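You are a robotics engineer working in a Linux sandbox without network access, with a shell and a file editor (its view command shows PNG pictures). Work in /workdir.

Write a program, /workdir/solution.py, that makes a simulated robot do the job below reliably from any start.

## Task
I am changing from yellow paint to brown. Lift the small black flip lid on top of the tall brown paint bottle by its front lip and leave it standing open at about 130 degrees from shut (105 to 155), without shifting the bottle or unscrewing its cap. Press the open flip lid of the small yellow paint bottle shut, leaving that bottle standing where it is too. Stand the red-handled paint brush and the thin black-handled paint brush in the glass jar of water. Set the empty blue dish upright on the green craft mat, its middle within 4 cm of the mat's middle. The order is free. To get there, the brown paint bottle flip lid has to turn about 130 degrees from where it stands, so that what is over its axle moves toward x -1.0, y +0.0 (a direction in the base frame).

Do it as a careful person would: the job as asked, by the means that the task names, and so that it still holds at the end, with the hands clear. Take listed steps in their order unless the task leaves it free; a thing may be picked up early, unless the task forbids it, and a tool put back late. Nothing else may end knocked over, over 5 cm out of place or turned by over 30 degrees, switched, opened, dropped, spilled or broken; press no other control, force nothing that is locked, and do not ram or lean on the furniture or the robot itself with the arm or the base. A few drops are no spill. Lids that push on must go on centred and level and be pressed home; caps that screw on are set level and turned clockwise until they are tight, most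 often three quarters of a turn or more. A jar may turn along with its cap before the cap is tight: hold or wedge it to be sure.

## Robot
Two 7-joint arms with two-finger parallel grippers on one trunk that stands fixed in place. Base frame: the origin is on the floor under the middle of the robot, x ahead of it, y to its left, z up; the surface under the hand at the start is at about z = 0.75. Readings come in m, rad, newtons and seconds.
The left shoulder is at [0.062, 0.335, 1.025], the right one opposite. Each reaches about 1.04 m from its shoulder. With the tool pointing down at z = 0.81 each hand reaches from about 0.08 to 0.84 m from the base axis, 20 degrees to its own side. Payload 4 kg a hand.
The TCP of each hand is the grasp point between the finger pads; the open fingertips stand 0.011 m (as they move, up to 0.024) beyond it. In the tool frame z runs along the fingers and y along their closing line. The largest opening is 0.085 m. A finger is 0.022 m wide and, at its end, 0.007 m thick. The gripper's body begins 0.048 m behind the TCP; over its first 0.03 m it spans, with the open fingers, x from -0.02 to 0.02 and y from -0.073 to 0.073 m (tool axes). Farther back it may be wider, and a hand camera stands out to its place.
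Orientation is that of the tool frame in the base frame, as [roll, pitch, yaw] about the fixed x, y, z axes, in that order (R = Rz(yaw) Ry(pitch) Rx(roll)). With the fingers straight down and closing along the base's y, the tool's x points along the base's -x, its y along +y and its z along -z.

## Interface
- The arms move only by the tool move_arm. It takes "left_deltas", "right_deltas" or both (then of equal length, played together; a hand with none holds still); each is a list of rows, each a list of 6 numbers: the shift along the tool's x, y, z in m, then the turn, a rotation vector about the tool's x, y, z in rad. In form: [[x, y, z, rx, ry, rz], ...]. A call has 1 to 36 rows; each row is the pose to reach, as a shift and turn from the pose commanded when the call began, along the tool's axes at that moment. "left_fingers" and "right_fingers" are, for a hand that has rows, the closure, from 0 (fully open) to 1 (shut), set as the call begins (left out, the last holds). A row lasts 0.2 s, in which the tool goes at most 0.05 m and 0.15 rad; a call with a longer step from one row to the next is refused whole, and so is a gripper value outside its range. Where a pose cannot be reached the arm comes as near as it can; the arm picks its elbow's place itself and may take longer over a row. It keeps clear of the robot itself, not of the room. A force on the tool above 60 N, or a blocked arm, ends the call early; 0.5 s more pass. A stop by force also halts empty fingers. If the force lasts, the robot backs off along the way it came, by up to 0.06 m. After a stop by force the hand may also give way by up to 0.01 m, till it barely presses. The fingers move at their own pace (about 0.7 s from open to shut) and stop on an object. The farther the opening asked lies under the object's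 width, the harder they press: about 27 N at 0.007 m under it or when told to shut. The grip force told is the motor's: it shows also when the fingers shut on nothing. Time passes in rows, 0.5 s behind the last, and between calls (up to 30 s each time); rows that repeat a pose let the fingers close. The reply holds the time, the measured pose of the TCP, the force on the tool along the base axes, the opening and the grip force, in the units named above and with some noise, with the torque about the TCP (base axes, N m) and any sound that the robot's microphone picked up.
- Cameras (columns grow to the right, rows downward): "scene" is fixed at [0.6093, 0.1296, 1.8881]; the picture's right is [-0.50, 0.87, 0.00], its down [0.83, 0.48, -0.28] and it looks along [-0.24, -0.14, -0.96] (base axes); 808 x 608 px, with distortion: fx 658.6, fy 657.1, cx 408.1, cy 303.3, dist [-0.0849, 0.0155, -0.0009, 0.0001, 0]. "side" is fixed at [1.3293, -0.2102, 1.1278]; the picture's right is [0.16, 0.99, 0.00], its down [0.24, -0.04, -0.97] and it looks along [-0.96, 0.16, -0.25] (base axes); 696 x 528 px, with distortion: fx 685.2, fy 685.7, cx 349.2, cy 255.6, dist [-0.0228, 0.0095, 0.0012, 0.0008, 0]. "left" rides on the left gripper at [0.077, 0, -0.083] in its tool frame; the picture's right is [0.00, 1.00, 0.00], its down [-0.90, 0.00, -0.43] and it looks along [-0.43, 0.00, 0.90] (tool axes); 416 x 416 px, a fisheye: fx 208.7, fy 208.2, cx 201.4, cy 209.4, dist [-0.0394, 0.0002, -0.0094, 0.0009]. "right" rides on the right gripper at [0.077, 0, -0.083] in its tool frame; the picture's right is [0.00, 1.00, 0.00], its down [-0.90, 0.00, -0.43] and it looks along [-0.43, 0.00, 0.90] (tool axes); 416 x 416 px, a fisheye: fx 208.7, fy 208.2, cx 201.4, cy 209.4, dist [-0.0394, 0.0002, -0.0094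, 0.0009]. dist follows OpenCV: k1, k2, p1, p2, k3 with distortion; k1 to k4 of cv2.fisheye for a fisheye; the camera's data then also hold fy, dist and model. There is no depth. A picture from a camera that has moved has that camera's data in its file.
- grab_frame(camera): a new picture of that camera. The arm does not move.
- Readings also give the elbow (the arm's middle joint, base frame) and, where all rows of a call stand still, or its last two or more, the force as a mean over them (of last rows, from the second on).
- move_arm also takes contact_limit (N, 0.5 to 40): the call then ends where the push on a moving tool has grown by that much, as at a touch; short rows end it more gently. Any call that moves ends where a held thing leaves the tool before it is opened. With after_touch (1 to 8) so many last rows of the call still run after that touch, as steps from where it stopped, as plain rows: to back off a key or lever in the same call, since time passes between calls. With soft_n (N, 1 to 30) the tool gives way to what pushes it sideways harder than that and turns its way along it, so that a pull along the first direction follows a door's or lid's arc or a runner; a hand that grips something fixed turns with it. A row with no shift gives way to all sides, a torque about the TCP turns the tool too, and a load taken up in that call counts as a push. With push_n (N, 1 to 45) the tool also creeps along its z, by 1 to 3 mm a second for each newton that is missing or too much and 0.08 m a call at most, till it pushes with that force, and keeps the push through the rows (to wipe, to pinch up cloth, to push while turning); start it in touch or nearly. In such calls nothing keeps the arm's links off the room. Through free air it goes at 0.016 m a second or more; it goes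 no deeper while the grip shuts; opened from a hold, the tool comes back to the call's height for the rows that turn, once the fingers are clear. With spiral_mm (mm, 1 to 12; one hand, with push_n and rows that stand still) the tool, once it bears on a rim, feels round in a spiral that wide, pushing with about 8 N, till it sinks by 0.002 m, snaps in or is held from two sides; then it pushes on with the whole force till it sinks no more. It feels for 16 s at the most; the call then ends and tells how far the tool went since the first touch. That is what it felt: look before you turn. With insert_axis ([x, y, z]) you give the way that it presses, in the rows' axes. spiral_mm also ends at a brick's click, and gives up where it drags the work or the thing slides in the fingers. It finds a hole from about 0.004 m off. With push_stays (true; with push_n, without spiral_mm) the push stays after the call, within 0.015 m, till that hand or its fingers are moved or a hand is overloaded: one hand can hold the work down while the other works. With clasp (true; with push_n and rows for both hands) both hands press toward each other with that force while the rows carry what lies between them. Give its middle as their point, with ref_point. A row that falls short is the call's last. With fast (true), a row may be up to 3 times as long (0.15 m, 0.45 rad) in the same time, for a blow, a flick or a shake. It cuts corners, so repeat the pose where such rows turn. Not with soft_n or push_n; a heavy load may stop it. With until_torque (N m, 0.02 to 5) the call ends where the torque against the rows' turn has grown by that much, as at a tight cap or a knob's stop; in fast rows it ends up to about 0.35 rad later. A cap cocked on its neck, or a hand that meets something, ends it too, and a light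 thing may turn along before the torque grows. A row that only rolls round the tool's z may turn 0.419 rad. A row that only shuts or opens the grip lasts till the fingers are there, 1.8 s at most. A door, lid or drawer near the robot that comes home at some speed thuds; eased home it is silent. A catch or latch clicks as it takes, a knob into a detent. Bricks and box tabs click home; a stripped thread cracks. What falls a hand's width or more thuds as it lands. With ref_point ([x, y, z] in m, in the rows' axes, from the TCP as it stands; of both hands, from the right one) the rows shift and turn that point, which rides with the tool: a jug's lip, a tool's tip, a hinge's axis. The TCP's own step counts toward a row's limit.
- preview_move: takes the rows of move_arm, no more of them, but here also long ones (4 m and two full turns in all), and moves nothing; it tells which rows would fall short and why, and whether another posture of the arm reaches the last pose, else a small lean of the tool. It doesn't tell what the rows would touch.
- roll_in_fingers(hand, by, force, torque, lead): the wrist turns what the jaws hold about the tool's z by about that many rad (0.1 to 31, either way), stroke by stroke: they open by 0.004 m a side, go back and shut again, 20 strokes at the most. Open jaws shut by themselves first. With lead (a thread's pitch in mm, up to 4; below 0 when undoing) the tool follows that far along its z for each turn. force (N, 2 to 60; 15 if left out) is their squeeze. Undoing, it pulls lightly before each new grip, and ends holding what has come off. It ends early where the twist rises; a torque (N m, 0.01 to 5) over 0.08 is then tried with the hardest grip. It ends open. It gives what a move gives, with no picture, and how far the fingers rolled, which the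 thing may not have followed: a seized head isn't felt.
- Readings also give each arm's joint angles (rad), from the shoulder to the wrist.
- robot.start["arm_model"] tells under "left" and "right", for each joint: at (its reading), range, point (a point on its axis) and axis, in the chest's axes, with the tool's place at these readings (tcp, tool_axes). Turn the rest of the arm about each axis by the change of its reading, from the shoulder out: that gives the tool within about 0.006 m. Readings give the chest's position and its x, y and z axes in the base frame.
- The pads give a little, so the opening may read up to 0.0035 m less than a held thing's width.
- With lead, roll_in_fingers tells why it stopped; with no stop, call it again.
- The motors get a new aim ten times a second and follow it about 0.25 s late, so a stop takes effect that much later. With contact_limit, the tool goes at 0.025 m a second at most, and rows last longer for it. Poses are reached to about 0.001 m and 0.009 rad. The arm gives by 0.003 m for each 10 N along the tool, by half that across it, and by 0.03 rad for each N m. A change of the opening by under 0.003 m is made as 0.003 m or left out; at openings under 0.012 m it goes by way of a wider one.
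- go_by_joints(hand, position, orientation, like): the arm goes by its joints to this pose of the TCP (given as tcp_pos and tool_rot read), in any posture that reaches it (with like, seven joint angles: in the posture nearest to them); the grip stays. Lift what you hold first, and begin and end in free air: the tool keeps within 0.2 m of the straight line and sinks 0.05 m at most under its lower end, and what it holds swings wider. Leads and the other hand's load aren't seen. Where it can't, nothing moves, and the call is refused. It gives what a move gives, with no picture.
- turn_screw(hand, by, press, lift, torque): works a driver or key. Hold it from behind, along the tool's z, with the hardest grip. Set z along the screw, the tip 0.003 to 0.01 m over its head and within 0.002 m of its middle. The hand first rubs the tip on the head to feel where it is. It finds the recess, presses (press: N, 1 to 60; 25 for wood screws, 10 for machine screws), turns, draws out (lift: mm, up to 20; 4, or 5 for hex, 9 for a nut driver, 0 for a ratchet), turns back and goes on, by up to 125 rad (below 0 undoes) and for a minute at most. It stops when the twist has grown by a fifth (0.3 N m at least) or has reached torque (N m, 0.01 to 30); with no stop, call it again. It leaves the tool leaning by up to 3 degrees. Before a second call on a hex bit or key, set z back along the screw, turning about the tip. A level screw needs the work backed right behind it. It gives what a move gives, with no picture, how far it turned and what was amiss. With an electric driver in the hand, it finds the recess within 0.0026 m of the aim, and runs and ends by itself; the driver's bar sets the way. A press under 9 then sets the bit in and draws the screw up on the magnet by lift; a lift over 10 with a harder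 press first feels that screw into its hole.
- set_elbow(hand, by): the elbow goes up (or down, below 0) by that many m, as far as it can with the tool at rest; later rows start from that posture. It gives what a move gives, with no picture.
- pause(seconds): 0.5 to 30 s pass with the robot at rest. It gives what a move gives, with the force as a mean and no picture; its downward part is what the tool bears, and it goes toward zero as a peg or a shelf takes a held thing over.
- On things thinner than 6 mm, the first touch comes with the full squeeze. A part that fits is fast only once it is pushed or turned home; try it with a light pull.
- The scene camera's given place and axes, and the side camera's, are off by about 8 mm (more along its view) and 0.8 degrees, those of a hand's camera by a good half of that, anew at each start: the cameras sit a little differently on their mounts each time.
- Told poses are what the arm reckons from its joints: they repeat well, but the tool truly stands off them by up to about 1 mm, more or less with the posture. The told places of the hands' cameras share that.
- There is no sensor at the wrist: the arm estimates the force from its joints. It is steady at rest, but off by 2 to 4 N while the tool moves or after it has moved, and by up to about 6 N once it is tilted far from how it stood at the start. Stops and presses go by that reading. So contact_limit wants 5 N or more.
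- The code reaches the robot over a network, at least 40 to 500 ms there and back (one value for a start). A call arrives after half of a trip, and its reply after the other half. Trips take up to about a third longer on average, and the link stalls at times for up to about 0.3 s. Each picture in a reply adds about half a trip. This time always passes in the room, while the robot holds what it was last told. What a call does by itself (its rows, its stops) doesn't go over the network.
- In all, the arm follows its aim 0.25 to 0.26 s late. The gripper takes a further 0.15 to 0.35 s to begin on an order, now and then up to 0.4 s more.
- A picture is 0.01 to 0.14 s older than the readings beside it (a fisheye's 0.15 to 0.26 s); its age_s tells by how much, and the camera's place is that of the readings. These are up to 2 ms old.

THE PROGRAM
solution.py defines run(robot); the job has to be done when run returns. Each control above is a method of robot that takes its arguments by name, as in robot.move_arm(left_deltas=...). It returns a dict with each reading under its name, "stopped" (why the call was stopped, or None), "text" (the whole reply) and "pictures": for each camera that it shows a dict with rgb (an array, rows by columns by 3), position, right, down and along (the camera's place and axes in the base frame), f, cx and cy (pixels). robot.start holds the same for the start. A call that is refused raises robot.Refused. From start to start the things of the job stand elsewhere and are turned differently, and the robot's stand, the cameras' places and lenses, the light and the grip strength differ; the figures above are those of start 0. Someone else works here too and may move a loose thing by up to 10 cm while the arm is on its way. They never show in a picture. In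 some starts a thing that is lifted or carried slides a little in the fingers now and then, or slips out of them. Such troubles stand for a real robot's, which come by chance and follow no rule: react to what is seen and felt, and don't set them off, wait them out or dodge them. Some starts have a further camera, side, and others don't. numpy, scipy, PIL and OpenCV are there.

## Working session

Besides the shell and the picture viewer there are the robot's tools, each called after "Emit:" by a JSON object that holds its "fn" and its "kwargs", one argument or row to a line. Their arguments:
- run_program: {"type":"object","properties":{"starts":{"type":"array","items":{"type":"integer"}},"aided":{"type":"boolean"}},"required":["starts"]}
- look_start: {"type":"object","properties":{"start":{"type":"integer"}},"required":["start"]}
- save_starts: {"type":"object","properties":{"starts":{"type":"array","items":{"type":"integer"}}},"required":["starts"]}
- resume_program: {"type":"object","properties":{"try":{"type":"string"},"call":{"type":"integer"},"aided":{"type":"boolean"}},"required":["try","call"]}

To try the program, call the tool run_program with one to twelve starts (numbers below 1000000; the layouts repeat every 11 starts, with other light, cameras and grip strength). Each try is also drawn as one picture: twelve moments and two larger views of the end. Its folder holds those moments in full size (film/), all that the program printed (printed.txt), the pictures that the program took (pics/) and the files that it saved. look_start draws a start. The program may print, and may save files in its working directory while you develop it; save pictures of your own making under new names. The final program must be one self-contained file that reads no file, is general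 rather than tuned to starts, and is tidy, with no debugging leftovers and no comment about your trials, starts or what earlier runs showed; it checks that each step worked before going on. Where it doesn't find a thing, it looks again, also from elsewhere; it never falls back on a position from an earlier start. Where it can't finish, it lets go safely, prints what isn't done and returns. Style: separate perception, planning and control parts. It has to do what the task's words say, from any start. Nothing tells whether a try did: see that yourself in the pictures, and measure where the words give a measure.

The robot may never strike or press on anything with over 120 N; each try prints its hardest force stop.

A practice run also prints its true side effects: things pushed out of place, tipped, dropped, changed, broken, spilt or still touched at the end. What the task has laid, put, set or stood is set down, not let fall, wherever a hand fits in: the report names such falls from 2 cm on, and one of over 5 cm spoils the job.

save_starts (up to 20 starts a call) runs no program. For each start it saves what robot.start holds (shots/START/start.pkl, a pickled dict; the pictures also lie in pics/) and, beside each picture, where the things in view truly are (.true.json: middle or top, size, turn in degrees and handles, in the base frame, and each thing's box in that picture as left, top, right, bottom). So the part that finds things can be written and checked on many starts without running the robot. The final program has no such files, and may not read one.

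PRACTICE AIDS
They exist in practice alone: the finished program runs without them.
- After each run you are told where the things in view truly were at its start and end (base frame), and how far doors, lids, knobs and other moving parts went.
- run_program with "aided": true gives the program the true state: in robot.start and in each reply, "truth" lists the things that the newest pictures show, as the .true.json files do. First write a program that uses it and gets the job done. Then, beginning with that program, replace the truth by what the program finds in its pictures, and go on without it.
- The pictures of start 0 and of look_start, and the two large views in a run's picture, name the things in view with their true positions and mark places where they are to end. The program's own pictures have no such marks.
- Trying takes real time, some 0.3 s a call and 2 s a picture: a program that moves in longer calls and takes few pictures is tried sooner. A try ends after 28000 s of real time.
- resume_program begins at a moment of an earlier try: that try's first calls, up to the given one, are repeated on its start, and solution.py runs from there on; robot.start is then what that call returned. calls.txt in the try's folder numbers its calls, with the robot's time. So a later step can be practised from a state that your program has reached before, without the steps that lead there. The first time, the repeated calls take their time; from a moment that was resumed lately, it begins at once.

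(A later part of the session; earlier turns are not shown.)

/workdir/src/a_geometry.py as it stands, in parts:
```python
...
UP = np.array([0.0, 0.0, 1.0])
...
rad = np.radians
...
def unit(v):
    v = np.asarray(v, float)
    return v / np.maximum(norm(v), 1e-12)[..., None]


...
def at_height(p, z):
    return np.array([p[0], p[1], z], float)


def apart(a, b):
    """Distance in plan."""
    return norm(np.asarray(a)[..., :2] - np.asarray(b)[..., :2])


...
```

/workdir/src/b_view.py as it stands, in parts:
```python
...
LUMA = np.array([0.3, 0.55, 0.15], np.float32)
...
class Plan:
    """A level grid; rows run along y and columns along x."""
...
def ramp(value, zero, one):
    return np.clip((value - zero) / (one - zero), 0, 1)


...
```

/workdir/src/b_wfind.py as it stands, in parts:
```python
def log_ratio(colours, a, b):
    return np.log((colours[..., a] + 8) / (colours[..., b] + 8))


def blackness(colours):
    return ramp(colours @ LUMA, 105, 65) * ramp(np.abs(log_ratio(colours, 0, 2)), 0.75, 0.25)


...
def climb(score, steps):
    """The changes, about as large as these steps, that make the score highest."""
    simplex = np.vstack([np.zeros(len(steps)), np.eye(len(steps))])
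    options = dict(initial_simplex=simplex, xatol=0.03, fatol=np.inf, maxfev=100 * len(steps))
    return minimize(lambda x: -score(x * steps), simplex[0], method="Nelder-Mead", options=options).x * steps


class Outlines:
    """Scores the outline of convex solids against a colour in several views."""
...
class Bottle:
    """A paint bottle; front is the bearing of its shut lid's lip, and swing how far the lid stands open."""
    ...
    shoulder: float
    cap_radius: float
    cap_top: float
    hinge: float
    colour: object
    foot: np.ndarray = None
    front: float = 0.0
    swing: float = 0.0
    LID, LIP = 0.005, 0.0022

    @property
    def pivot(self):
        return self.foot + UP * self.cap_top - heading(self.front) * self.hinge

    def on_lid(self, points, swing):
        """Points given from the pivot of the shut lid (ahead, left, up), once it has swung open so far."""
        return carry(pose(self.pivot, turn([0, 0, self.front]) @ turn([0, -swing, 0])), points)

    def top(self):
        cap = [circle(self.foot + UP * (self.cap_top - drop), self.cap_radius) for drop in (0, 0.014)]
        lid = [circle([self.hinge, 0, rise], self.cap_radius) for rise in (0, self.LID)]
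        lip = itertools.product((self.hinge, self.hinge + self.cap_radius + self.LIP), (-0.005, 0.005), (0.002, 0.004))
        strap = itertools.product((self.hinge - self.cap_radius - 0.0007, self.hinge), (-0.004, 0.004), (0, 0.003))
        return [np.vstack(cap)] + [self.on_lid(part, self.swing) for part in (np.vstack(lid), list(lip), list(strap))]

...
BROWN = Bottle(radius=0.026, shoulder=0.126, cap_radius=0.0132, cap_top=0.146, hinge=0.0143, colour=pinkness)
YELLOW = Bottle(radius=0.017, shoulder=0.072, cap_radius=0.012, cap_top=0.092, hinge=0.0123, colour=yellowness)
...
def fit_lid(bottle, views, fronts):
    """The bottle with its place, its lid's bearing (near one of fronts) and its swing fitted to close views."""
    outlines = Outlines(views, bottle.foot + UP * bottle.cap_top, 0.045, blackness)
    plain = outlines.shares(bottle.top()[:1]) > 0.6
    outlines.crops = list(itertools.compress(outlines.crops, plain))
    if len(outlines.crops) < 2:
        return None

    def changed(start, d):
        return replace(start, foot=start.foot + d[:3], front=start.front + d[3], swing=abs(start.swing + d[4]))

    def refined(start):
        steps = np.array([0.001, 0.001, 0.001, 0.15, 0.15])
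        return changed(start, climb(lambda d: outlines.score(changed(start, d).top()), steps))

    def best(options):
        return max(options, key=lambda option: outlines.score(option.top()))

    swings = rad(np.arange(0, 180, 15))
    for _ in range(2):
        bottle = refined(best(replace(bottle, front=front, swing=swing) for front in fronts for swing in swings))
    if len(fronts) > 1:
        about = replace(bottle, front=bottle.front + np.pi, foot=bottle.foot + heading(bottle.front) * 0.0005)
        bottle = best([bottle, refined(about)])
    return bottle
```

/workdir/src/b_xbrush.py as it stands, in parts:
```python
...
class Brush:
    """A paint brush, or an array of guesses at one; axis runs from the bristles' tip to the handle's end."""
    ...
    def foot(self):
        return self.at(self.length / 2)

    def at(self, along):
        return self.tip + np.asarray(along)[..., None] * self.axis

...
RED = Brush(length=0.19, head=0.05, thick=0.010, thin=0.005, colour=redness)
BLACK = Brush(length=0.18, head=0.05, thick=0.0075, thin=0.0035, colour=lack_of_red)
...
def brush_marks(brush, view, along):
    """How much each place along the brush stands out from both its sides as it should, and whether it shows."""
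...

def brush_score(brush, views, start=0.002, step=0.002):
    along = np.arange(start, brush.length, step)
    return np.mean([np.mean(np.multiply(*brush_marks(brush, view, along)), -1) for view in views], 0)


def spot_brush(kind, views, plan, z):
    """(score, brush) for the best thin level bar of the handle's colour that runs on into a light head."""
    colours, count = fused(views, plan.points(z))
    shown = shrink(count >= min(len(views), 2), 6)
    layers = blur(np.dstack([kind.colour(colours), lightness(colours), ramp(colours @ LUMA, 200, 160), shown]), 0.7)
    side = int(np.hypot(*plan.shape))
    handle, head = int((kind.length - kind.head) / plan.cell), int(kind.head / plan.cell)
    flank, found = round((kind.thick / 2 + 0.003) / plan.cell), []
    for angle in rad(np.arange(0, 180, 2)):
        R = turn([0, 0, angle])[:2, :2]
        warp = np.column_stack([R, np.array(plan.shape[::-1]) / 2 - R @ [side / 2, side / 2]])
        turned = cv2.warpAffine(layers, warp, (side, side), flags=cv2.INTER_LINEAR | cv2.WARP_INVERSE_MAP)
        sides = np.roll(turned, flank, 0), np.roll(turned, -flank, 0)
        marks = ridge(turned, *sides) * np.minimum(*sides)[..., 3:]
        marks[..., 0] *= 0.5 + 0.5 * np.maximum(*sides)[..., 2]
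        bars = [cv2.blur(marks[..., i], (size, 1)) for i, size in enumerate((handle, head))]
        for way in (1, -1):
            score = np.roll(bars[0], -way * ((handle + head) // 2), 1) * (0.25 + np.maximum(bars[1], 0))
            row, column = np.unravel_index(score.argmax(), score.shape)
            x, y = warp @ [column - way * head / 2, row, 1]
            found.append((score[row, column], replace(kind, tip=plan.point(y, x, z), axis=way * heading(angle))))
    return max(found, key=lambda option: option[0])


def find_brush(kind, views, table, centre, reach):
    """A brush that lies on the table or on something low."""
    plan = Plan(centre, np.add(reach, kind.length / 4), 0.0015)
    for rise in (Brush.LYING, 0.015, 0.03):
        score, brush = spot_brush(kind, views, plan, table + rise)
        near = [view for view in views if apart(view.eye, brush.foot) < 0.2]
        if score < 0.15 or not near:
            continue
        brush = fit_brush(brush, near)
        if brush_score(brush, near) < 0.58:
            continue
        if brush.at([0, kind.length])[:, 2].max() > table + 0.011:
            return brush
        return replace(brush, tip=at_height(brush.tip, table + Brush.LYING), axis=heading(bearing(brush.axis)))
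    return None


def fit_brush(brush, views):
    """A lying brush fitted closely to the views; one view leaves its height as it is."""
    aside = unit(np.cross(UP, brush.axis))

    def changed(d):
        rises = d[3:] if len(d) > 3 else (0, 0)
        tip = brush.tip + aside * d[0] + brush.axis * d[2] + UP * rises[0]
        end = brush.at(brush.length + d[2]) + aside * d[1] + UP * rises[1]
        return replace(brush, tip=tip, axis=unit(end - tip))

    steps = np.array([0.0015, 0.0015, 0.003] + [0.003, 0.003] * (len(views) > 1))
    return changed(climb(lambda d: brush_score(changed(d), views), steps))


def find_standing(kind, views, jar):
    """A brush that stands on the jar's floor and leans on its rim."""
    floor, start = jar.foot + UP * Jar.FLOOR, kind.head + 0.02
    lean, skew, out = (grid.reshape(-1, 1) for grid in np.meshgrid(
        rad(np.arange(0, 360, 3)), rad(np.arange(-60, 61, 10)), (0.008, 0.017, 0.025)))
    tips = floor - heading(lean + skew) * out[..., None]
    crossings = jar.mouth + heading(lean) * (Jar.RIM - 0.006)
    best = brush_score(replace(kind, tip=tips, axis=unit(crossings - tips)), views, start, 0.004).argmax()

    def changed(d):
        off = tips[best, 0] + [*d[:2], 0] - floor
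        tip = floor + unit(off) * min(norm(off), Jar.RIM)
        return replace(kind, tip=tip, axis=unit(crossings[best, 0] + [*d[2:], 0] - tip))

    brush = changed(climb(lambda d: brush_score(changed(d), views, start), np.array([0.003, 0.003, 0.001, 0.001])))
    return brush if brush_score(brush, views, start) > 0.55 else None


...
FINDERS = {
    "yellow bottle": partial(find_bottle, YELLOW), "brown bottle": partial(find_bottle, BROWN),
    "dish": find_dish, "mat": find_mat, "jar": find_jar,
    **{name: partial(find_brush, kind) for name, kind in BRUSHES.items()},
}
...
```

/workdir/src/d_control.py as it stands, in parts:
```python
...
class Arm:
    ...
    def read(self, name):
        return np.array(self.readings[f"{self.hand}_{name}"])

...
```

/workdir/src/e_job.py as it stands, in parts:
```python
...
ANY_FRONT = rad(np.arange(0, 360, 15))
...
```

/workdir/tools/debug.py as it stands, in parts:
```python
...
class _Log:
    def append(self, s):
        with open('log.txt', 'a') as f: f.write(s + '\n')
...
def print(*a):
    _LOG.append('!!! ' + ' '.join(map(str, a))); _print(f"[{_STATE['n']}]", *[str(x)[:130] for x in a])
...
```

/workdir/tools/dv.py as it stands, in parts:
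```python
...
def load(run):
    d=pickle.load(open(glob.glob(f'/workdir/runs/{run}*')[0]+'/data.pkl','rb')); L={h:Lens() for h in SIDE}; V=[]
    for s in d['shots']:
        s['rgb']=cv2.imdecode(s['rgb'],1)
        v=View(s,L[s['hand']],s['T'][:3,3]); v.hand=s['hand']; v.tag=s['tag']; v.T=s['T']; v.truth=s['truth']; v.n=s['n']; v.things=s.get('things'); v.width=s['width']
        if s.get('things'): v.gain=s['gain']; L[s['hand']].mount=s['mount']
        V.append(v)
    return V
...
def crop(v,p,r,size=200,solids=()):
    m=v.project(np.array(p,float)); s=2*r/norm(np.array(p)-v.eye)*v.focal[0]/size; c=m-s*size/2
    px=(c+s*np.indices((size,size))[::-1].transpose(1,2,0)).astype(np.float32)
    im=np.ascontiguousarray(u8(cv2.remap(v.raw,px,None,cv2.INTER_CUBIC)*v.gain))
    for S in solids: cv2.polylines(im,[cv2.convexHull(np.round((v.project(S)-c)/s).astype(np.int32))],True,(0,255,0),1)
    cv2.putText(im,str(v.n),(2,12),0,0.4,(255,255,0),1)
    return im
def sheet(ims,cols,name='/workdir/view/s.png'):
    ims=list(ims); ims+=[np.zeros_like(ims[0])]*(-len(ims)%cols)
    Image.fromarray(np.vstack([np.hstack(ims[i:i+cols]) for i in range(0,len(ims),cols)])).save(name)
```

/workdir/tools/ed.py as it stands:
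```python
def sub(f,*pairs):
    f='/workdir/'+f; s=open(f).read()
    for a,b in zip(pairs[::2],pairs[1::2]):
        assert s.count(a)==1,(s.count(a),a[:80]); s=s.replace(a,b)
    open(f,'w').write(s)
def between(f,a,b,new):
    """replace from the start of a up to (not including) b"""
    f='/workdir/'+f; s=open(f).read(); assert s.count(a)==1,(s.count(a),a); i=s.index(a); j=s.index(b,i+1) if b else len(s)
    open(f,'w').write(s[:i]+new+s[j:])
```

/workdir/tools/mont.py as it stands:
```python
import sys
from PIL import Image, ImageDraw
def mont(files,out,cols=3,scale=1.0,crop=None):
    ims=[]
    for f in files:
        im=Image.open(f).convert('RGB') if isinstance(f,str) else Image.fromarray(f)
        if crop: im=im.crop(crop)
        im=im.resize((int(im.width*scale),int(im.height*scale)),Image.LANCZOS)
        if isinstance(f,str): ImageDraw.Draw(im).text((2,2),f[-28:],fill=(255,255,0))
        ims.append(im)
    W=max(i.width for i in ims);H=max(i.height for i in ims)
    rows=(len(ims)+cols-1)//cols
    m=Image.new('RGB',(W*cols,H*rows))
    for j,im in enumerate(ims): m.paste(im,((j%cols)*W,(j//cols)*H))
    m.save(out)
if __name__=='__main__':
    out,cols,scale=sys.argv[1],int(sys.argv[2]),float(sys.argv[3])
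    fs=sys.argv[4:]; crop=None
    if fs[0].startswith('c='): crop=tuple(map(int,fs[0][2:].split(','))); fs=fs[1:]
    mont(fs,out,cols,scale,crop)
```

```bash
cd /workdir; cat > /tmp/l1.py <<'E'
exec(open('/workdir/tools/dv.py').read())
def sets():
    for run in sorted(os.path.basename(os.path.dirname(f)) for f in glob.glob('/workdir/runs/0[1-9]*/data.pkl') if os.path.basename(os.path.dirname(f))>'012'):
        try: V=load(run)
        except Exception as e: continue
        W=[v for v in V if 'lid_swing' in v.tag and 'survey' not in v.tag]
        for i in range(0,len(W)-3,4):
            G=W[i:i+4]; nm='yellow' if 'yellow' in G[0].tag else 'brown'; T=G[-1].truth
            if nm+' paint bottle cap' not in T: continue
            yield run,nm,G,np.array(T[nm+' paint bottle cap']['centre']),T[nm+' paint bottle flip lid']['now']
if __name__=='__main__':
  ims=[]
  for run,nm,G,c,now in sets():
    b=FINDERS[nm+' bottle'](G,0.7503,c,0.1)
    if b is None: print(run,nm,'none'); continue
    f=fit_lid(b,G,ANY_FRONT)
    if f is None: print(run,nm,'nofit'); continue
    print(run[4:],G[0].n,nm[0],'%4.0f->%4.0f fr%4.0f'%(now,np.degrees(f.swing),(np.degrees(f.front)+90)%360-90),((f.foot-[*c[:2],0.7503])*1000).round(1), end=' | ' if len(ims)%4==0 else '\n')
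    ims+=[crop(v,f.foot+UP*f.cap_top,0.035,150,f.top()) for v in (G[1],G[3])]
  sheet(ims[24:72],8)
E
python3 /tmp/l1.py
```

```text
start30 54 y  100->  97 fr   7 [-0.8 -0.8  1.1] | start30 93 y   -0->   0 fr  15 [ 0.8 -0.3  0.8]
start30 109 b   -0->   0 fr   0 [-0.  -0.1  0.2] | start30 148 b  137-> 135 fr  -0 [-0.6 -0.1 -0. ]
start30 164 y   -0->   0 fr  12 [0.7 0.1 0.9] | start44 54 y  100->  97 fr   9 [-0.9 -1.5  3.3]
start44 93 y   -0->   0 fr  13 [ 0.8 -0.8  2.8] | start44 109 b   -0->   0 fr   0 [-0.1  0.2  0. ]
start44 148 b  139-> 136 fr   0 [ 0.2  1.  -0.4] | start44 164 y   -0->   0 fr  17 [ 0.8 -0.7  2.6]
start47 54 y  100->  95 fr   8 [-1.7 -0.6  1.1] | start47 93 y   -0->   0 fr  12 [ 0.7 -0.1  1.2]
start47 109 b   -0->   0 fr  -0 [-0.1  0.5  0.3] | start47 146 b   81->  80 fr  16 [-0.4  0.2  0.5]
start47 182 b   81->  80 fr  31 [ 0.1  0.5 -0.2] | start47 220 b  142-> 138 fr  29 [-0.4  0.5 -1.2]
start47 236 y   -0->   0 fr  14 [0.6 0.1 1.1] | start101 54 y  100->  95 fr   5 [-1.8 -1.9  1.6]
start101 95 y   -0->   0 fr  14 [ 0.9 -1.   2.9] | start101 178 b   -0->   0 fr  -0 [-0.3  1.   0.2]
start101 226 b  122-> 121 fr   0 [-0.7  0.9  0.4] | start101 389 y   -0->   0 fr  16 [-0.3 -0.5  0.2]
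start101 430 b  122-> 121 fr   0 [-0.7  0.9  0.2] | start102 54 y  100->  96 fr   7 [-1.6 -1.7  1.7]
start102 95 y   -0->   0 fr  16 [ 0.5 -0.8  2.5] | start102 178 b   -0->   0 fr  -1 [-0.4 -0.1  0.4]
start102 221 b   -0->   0 fr  -1 [-0.9  0.3  0.5] | start102 271 b  123-> 121 fr  -0 [-0.6  0.4  0.3]
start102 561 y   -0->   0 fr  15 [-0.3 -0.6  0.8] | start102 602 b  123-> 121 fr   0 [-0.6  0.4  0. ]
start103 54 y  100->  99 fr   9 [-0.5 -0.6  1.3] | start103 95 y   -0-> 189 fr 128 [ 0.7 -1.8  7.2]
start103 139 y   -0-> 195 fr 127 [ 1.5 -1.9  7.8] | start103 222 b   -0->   0 fr   0 [-0.2  0.9 -0.3]
start103 269 b   27->  17 fr   9 [-0.8  1.   1.2] | start103 314 b  129-> 126 fr   1 [-0.7  0.3 -0.5]
start103 478 y   -0->   0 fr  14 [ 0.1 -0.5  0.4] | start103 519 b  129-> 125 fr   1 [-1.1  0.4 -0.2]
start58 54 y  100->  99 fr  10 [-0.  -1.1  2.6] | start58 95 y   -0->   1 fr   2 [ 2.7 -0.6  5.9]
start58 178 b   -0->   0 fr   1 [-0.4  0.1  1.2] | start58 225 b   33->  33 fr   1 [0.5 0.6 0.6]
start58 270 b  121-> 120 fr   2 [ 0.2 -0.2  0.3] | start58 550 y   -0->   0 fr  12 [ 1.2 -0.4  1.4]
start58 591 b  121-> 120 fr   2 [ 0.3 -0.   0.4] | 
```

```bash
cd /workdir; cat > /tmp/l2.py <<'E'
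__name__='x'; exec(open('/tmp/l1.py').read())
ims=[]
for run,nm,G,c,now in sets():
    if (run[4:],G[0].n) in (('start103',95),('start58',95),('start103',269),('start103',478)):
        b=replace(YELLOW if nm=='yellow' else BROWN,foot=at_height(c,0.7503),front=rad(10 if nm=='yellow' else 0),swing=rad(now))
        ims+=[crop(v,b.foot+UP*b.cap_top,0.04,150,b.top()) for v in G]
        for v in G:
            im=crop(v,b.foot+UP*b.cap_top,0.04,150); ims.append(u8(np.dstack([blackness(im.astype(np.float32))*255]*3)))
sheet(ims,8)
E
python3 /tmp/l2.py
```

```text
(no output)
```

View /workdir/view/s.png

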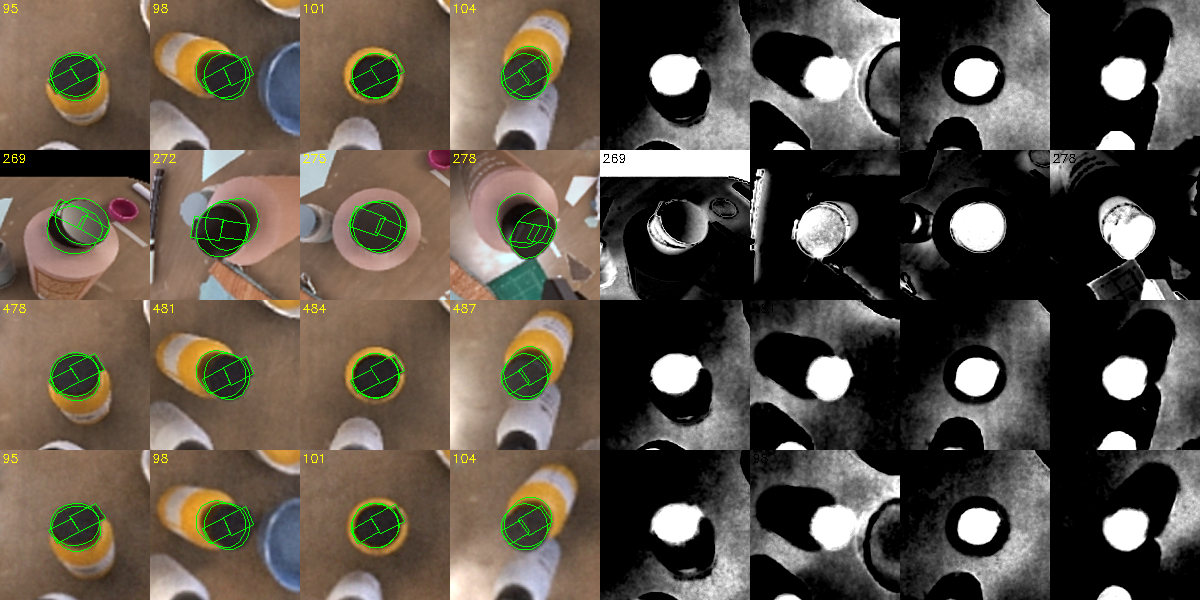

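```bash
cd /workdir; python3 - <<'E'
import sys; sys.path.insert(0,'/workdir/tools')
from ed import *
sub('src/b_wfind.py','''        return replace(start, foot=start.foot + d[:3], front=start.front + d[3], swing=abs(start.swing + d[4]))
''','''        foot = at_height(start.foot + d[:3], np.clip(start.foot[2] + d[2], table - 0.0015, table + 0.0015))
        return replace(start, foot=foot, front=start.front + d[3], swing=min(abs(start.swing + d[4]), Bottle.WIDEST))
''','''    LID, LIP = 0.005, 0.0022
''','''    LID, LIP, WIDEST = 0.005, 0.0022, rad(165)
''','''    outlines = Outlines(views, bottle.foot + UP * bottle.cap_top, 0.045, blackness)
    plain''','''    table, outlines = bottle.foot[2], Outlines(views, bottle.foot + UP * bottle.cap_top, 0.045, blackness)
    plain''')
E
cat > /tmp/l3.py <<'E'
__name__='x'; exec(open('/tmp/l1.py').read())
S=[]
for run,nm,G,c,now in sets():
    for v in G: v.truth=None
    S.append((run,nm,G,c,now,FINDERS[nm+' bottle'](G,0.7503,c,0.1)))
lr=lambda c:np.abs(log_ratio(c,0,2))
for name,fn in dict(old=blackness,a=lambda c: ramp(c@LUMA,90,60)*ramp(lr(c),0.75,0.25),b=lambda c: ramp(c@LUMA+90*np.clip(log_ratio(c,0,2),0,1),125,75)*ramp(lr(c),0.75,0.35),
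    c=lambda c: ramp(c@LUMA+130*np.clip(log_ratio(c,0,2),0,1),140,90)*ramp(lr(c),0.75,0.35)).items():
    blackness=fn; E={}
    for run,nm,G,c,now,b in S:
        f=fit_lid(b,G,ANY_FRONT)
        if f is None: print('nofit',run,G[0].n); continue
        fr=(np.degrees(f.front)-(10 if nm=='yellow' else 0)+180)%360-180
        if run[4:]=='start47' and G[0].n>140 and nm=='brown': fr=0
        E.setdefault(nm[0]+('o' if now>5 else 's'),[]).append([np.degrees(f.swing)-now,fr,*((f.foot-[*c[:2],0.7503])*1000)])
    for k,e in E.items(): e=np.array(e); print(name,k,len(e),'mean',e.mean(0).round(1),'max',np.abs(e).max(0).round(1))
E
python3 /tmp/l3.py
```

```text
old yo 7 mean [-2.8 -2.  -1.  -1.2  1.3] max [5.7 4.  1.8 1.9 1.5]
old ys 15 mean [11.2 12.   0.6 -0.6  1.1] max [165.  118.    1.6   1.7   1.5]
old bs 8 mean [ 0.3 -0.3 -0.3  0.3  0.4] max [2.1 1.6 0.7 1.  1.5]
old bo 15 mean [-2.6  1.  -0.4  0.4  0. ] max [10.3  7.4  1.1  1.   1.5]
a yo 7 mean [-3.3 -1.5 -1.  -1.1  1. ] max [5.4 3.5 1.6 1.8 1.5]
a ys 15 mean [ 0.1  4.7  0.5 -0.6  0.4] max [0.2 8.8 1.7 1.2 1.5]
a bs 8 mean [ 0.1  0.3 -0.2  0.3 -0.1] max [0.2 2.  0.7 1.  0.6]
a bo 15 mean [-12.7 -10.6  -0.5   0.4  -0.2] max [139.2 176.8   1.2   1.2   1.5]
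b yo 7 mean [-2.5 -0.9 -0.8 -0.9  1.2] max [5.8 2.1 1.9 1.4 1.5]
b ys 15 mean [ 0.1  3.7  0.5 -0.6  0.6] max [0.3 7.1 1.7 1.1 1.5]
b bs 8 mean [  0.1 -21.9  -0.    0.4   0.1] max [  0.2 179.5   1.1   1.    1.5]
b bo 15 mean [-3.7  1.2 -0.4  0.5 -0. ] max [14.   6.8  1.2  1.2  1.5]
c yo 7 mean [-2.6 -0.9 -0.9 -1.   1.2] max [5.3 1.8 1.9 1.6 1.5]
c ys 15 mean [ 0.2  5.5  0.5 -0.7  0.9] max [0.8 9.4 1.6 1.1 1.5]
c bs 8 mean [  0.3 -22.5   0.    0.4   0.2] max [  0.8 177.7   1.2   1.1   1.5]
c bo 15 mean [-3.1  0.8 -0.3  0.5  0.2] max [12.5  5.   0.9  1.2  1.5]
```

```bash
cd /workdir; python3 - <<'E'
import sys; sys.path.insert(0,'/workdir/tools')
from ed import *
sub('src/b_wfind.py','''    return ramp(colours @ LUMA, 105, 65) * ramp(np.abs(log_ratio(colours, 0, 2)), 0.75, 0.25)
''','''    warmth = log_ratio(colours, 0, 2)
    return ramp(colours @ LUMA + 90 * np.clip(warmth, 0, 1), 125, 75) * ramp(np.abs(warmth), 0.75, 0.35)
''')
# ---- brush finder
sub('src/b_xbrush.py','''def brush_score(brush, views, start=0.002, step=0.002):
    along = np.arange(start, brush.length, step)
    return np.mean([np.mean(np.multiply(*brush_marks(brush, view, along)), -1) for view in views], 0)
''','''def brush_score(brush, views, start=0.002, step=0.002, share=1.0):
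    """How well the views show this brush, up to 1; of its length, this share has to be in sight."""
    along, scores = np.arange(start, brush.length, step), []
    for view in views:
        marks, seen = brush_marks(brush, view, along)
        scores.append(np.mean(marks * seen, -1) / np.maximum(np.mean(seen, -1), share))
    return np.mean(scores, 0)
''','''def spot_brush(kind, views, plan, z):
    """(score, brush) for the best thin level bar of the handle's colour that runs on into a light head."""''',
'''def spot_brushes(kind, views, plan, z):
    """The few best thin level bars of the handle's colour that run on into a light head."""''',
'''    return max(found, key=lambda option: option[0])
''','''    best = []
    for score, brush in sorted(found, key=lambda option: -option[0]):
        if score > 0.15 and all(apart(brush.tip, other.tip) > 0.025 or brush.axis @ other.axis < 0.95 for other in best):
            best.append(brush)
    return best[:3]
''')
between('src/b_xbrush.py','def find_brush(','def find_standing(','''def find_brush(kind, views, table, centre, reach):
    """A brush that lies on the table or, if that fits plainly better, on something low."""
    plan, best, most = Plan(centre, np.add(reach, kind.length / 4), 0.0015), None, 0.56
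    for rise in (Brush.LYING, 0.015, 0.03):
        for guess in spot_brushes(kind, views, plan, table + rise):
            near = [view for view in views if apart(view.eye, guess.foot) < 0.2]
            flat = replace(guess, tip=at_height(guess.tip, table + Brush.LYING))
            for start, level, doubt in ((flat, True, 0), (guess, False, 0.07)) if near else ():
                brush = fit_brush(start, near, level)
                score = brush_score(brush, near) - doubt
                if score > most and brush.at([0, kind.length])[:, 2].min() > table - 0.003:
                    best, most = brush, score
        if most > 0.72:
            break
    return best


def fit_brush(brush, views, level=True):
    """A lying brush fitted closely to the views; if level, the heights of its ends stay."""
    aside = unit(np.cross(UP, brush.axis))

    def changed(d):
        rises = (0, 0) if level else d[3:]
        tip = brush.tip + aside * d[0] + brush.axis * d[2] + UP * rises[0]
        end = brush.at(brush.length + d[2]) + aside * d[1] + UP * rises[1]
        return replace(brush, tip=tip, axis=unit(end - tip))

    steps = np.array([0.0015, 0.0015, 0.003] + [0.003, 0.003] * (not level))
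    return changed(climb(lambda d: brush_score(changed(d), views), steps))


''')
E
cat > /tmp/b1.py <<'E'
exec(open('/workdir/tools/dv.py').read())
NM={'red':'flat paint brush','black':'round paint brush'}
for run in sys.argv[1:]:
    V=load(run); W=[v for v in V if 'stand_brush>find' in v.tag and 'survey' not in v.tag]; seen=set()
    for i in range(0,len(W)-3,4):
        G=W[i:i+4]; T=G[-1].truth; mid=G[2].eye
        for nm,kind in (('red',RED),('black',BLACK)):
            t=T[NM[nm]]; c=np.array(t['centre']); key=(nm,tuple(c.round(2)),tuple(mid.round(2)))
            if key in seen: continue
            seen.add(key); t0=time.time(); b=find_brush(kind,G,0.7504,mid,0.2)
            near=b and [v for v in G if apart(v.eye,b.foot)<0.2]
            print(run[9:],G[0].n,nm,'true d %.2f z %.3f'%(apart(c,mid),c[2]),'->',b and ('err %s dz %.3f score %.2f'%(((b.foot-c)*1000).round(),b.axis[2],brush_score(b,near))),'%.0fs'%(time.time()-t0))
E
python3 /tmp/b1.py 016_start102 016_start58 016_start101 016_start103
```

```text
102 299 red true d 0.00 z 0.754 -> err [-0. -1.  0.] dz 0.000 score 0.97 2s
102 299 black true d 0.11 z 0.754 -> err [-2. -1.  0.] dz 0.000 score 0.85 1s
102 346 red true d 0.24 z 0.836 -> None 3s
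102 346 black true d 0.01 z 0.754 -> err [-2. -1.  0.] dz 0.000 score 0.83 1s
102 385 red true d 0.25 z 0.836 -> None 3s
102 385 black true d 0.06 z 0.754 -> err [-3. -3.  0.] dz 0.000 score 0.61 4s
102 399 red true d 0.23 z 0.836 -> None 4s
102 399 black true d 0.02 z 0.754 -> None 4s
102 776 red true d 0.23 z 0.836 -> None 3s
102 776 black true d 0.01 z 0.754 -> err [ 0. -0.  0.] dz 0.000 score 0.92 1s
58 298 red true d 0.01 z 0.754 -> err [ 1. -2.  0.] dz 0.000 score 0.97 2s
58 298 black true d 0.11 z 0.754 -> err [ 0. -2.  0.] dz 0.000 score 0.83 1s
58 345 red true d 0.23 z 0.837 -> None 3s
58 345 black true d 0.02 z 0.754 -> err [-1. -2.  0.] dz 0.000 score 0.80 1s
58 387 red true d 0.22 z 0.837 -> None 3s
58 387 black true d 0.00 z 0.754 -> err [ 2. -0.  0.] dz 0.000 score 0.85 1s
58 606 red true d 0.22 z 0.837 -> None 3s
58 606 black true d 0.00 z 0.754 -> err [ 2. -1.  0.] dz 0.000 score 0.80 1s
58 741 black true d 0.00 z 0.754 -> err [2. 0. 0.] dz 0.000 score 0.79 1s
101 254 red true d 0.01 z 0.754 -> err [ 0. -1.  0.] dz 0.000 score 0.96 1s
101 254 black true d 0.11 z 0.754 -> err [-1. -1.  0.] dz 0.000 score 0.79 1s
101 301 red true d 0.29 z 0.836 -> None 3s
101 301 black true d 0.00 z 0.754 -> err [ -1. -12.   0.] dz 0.000 score 0.78 1s
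101 342 red true d 0.21 z 0.836 -> None 3s
101 342 black true d 0.01 z 0.754 -> err [-0. -1.  0.] dz 0.000 score 0.86 1s
103 342 red true d 0.01 z 0.754 -> err [-0. -0.  0.] dz 0.000 score 0.98 2s
103 342 black true d 0.12 z 0.754 -> err [-2. -1.  0.] dz 0.000 score 0.88 1s
103 389 red true d 0.25 z 0.836 -> None 3s
103 389 black true d 0.01 z 0.754 -> err [-2. -1.  0.] dz 0.000 score 0.83 1s
103 430 red true d 0.20 z 0.836 -> None 3s
103 430 black true d 0.01 z 0.754 -> err [-1. -1.  0.] dz 0.000 score 0.90 1s
```

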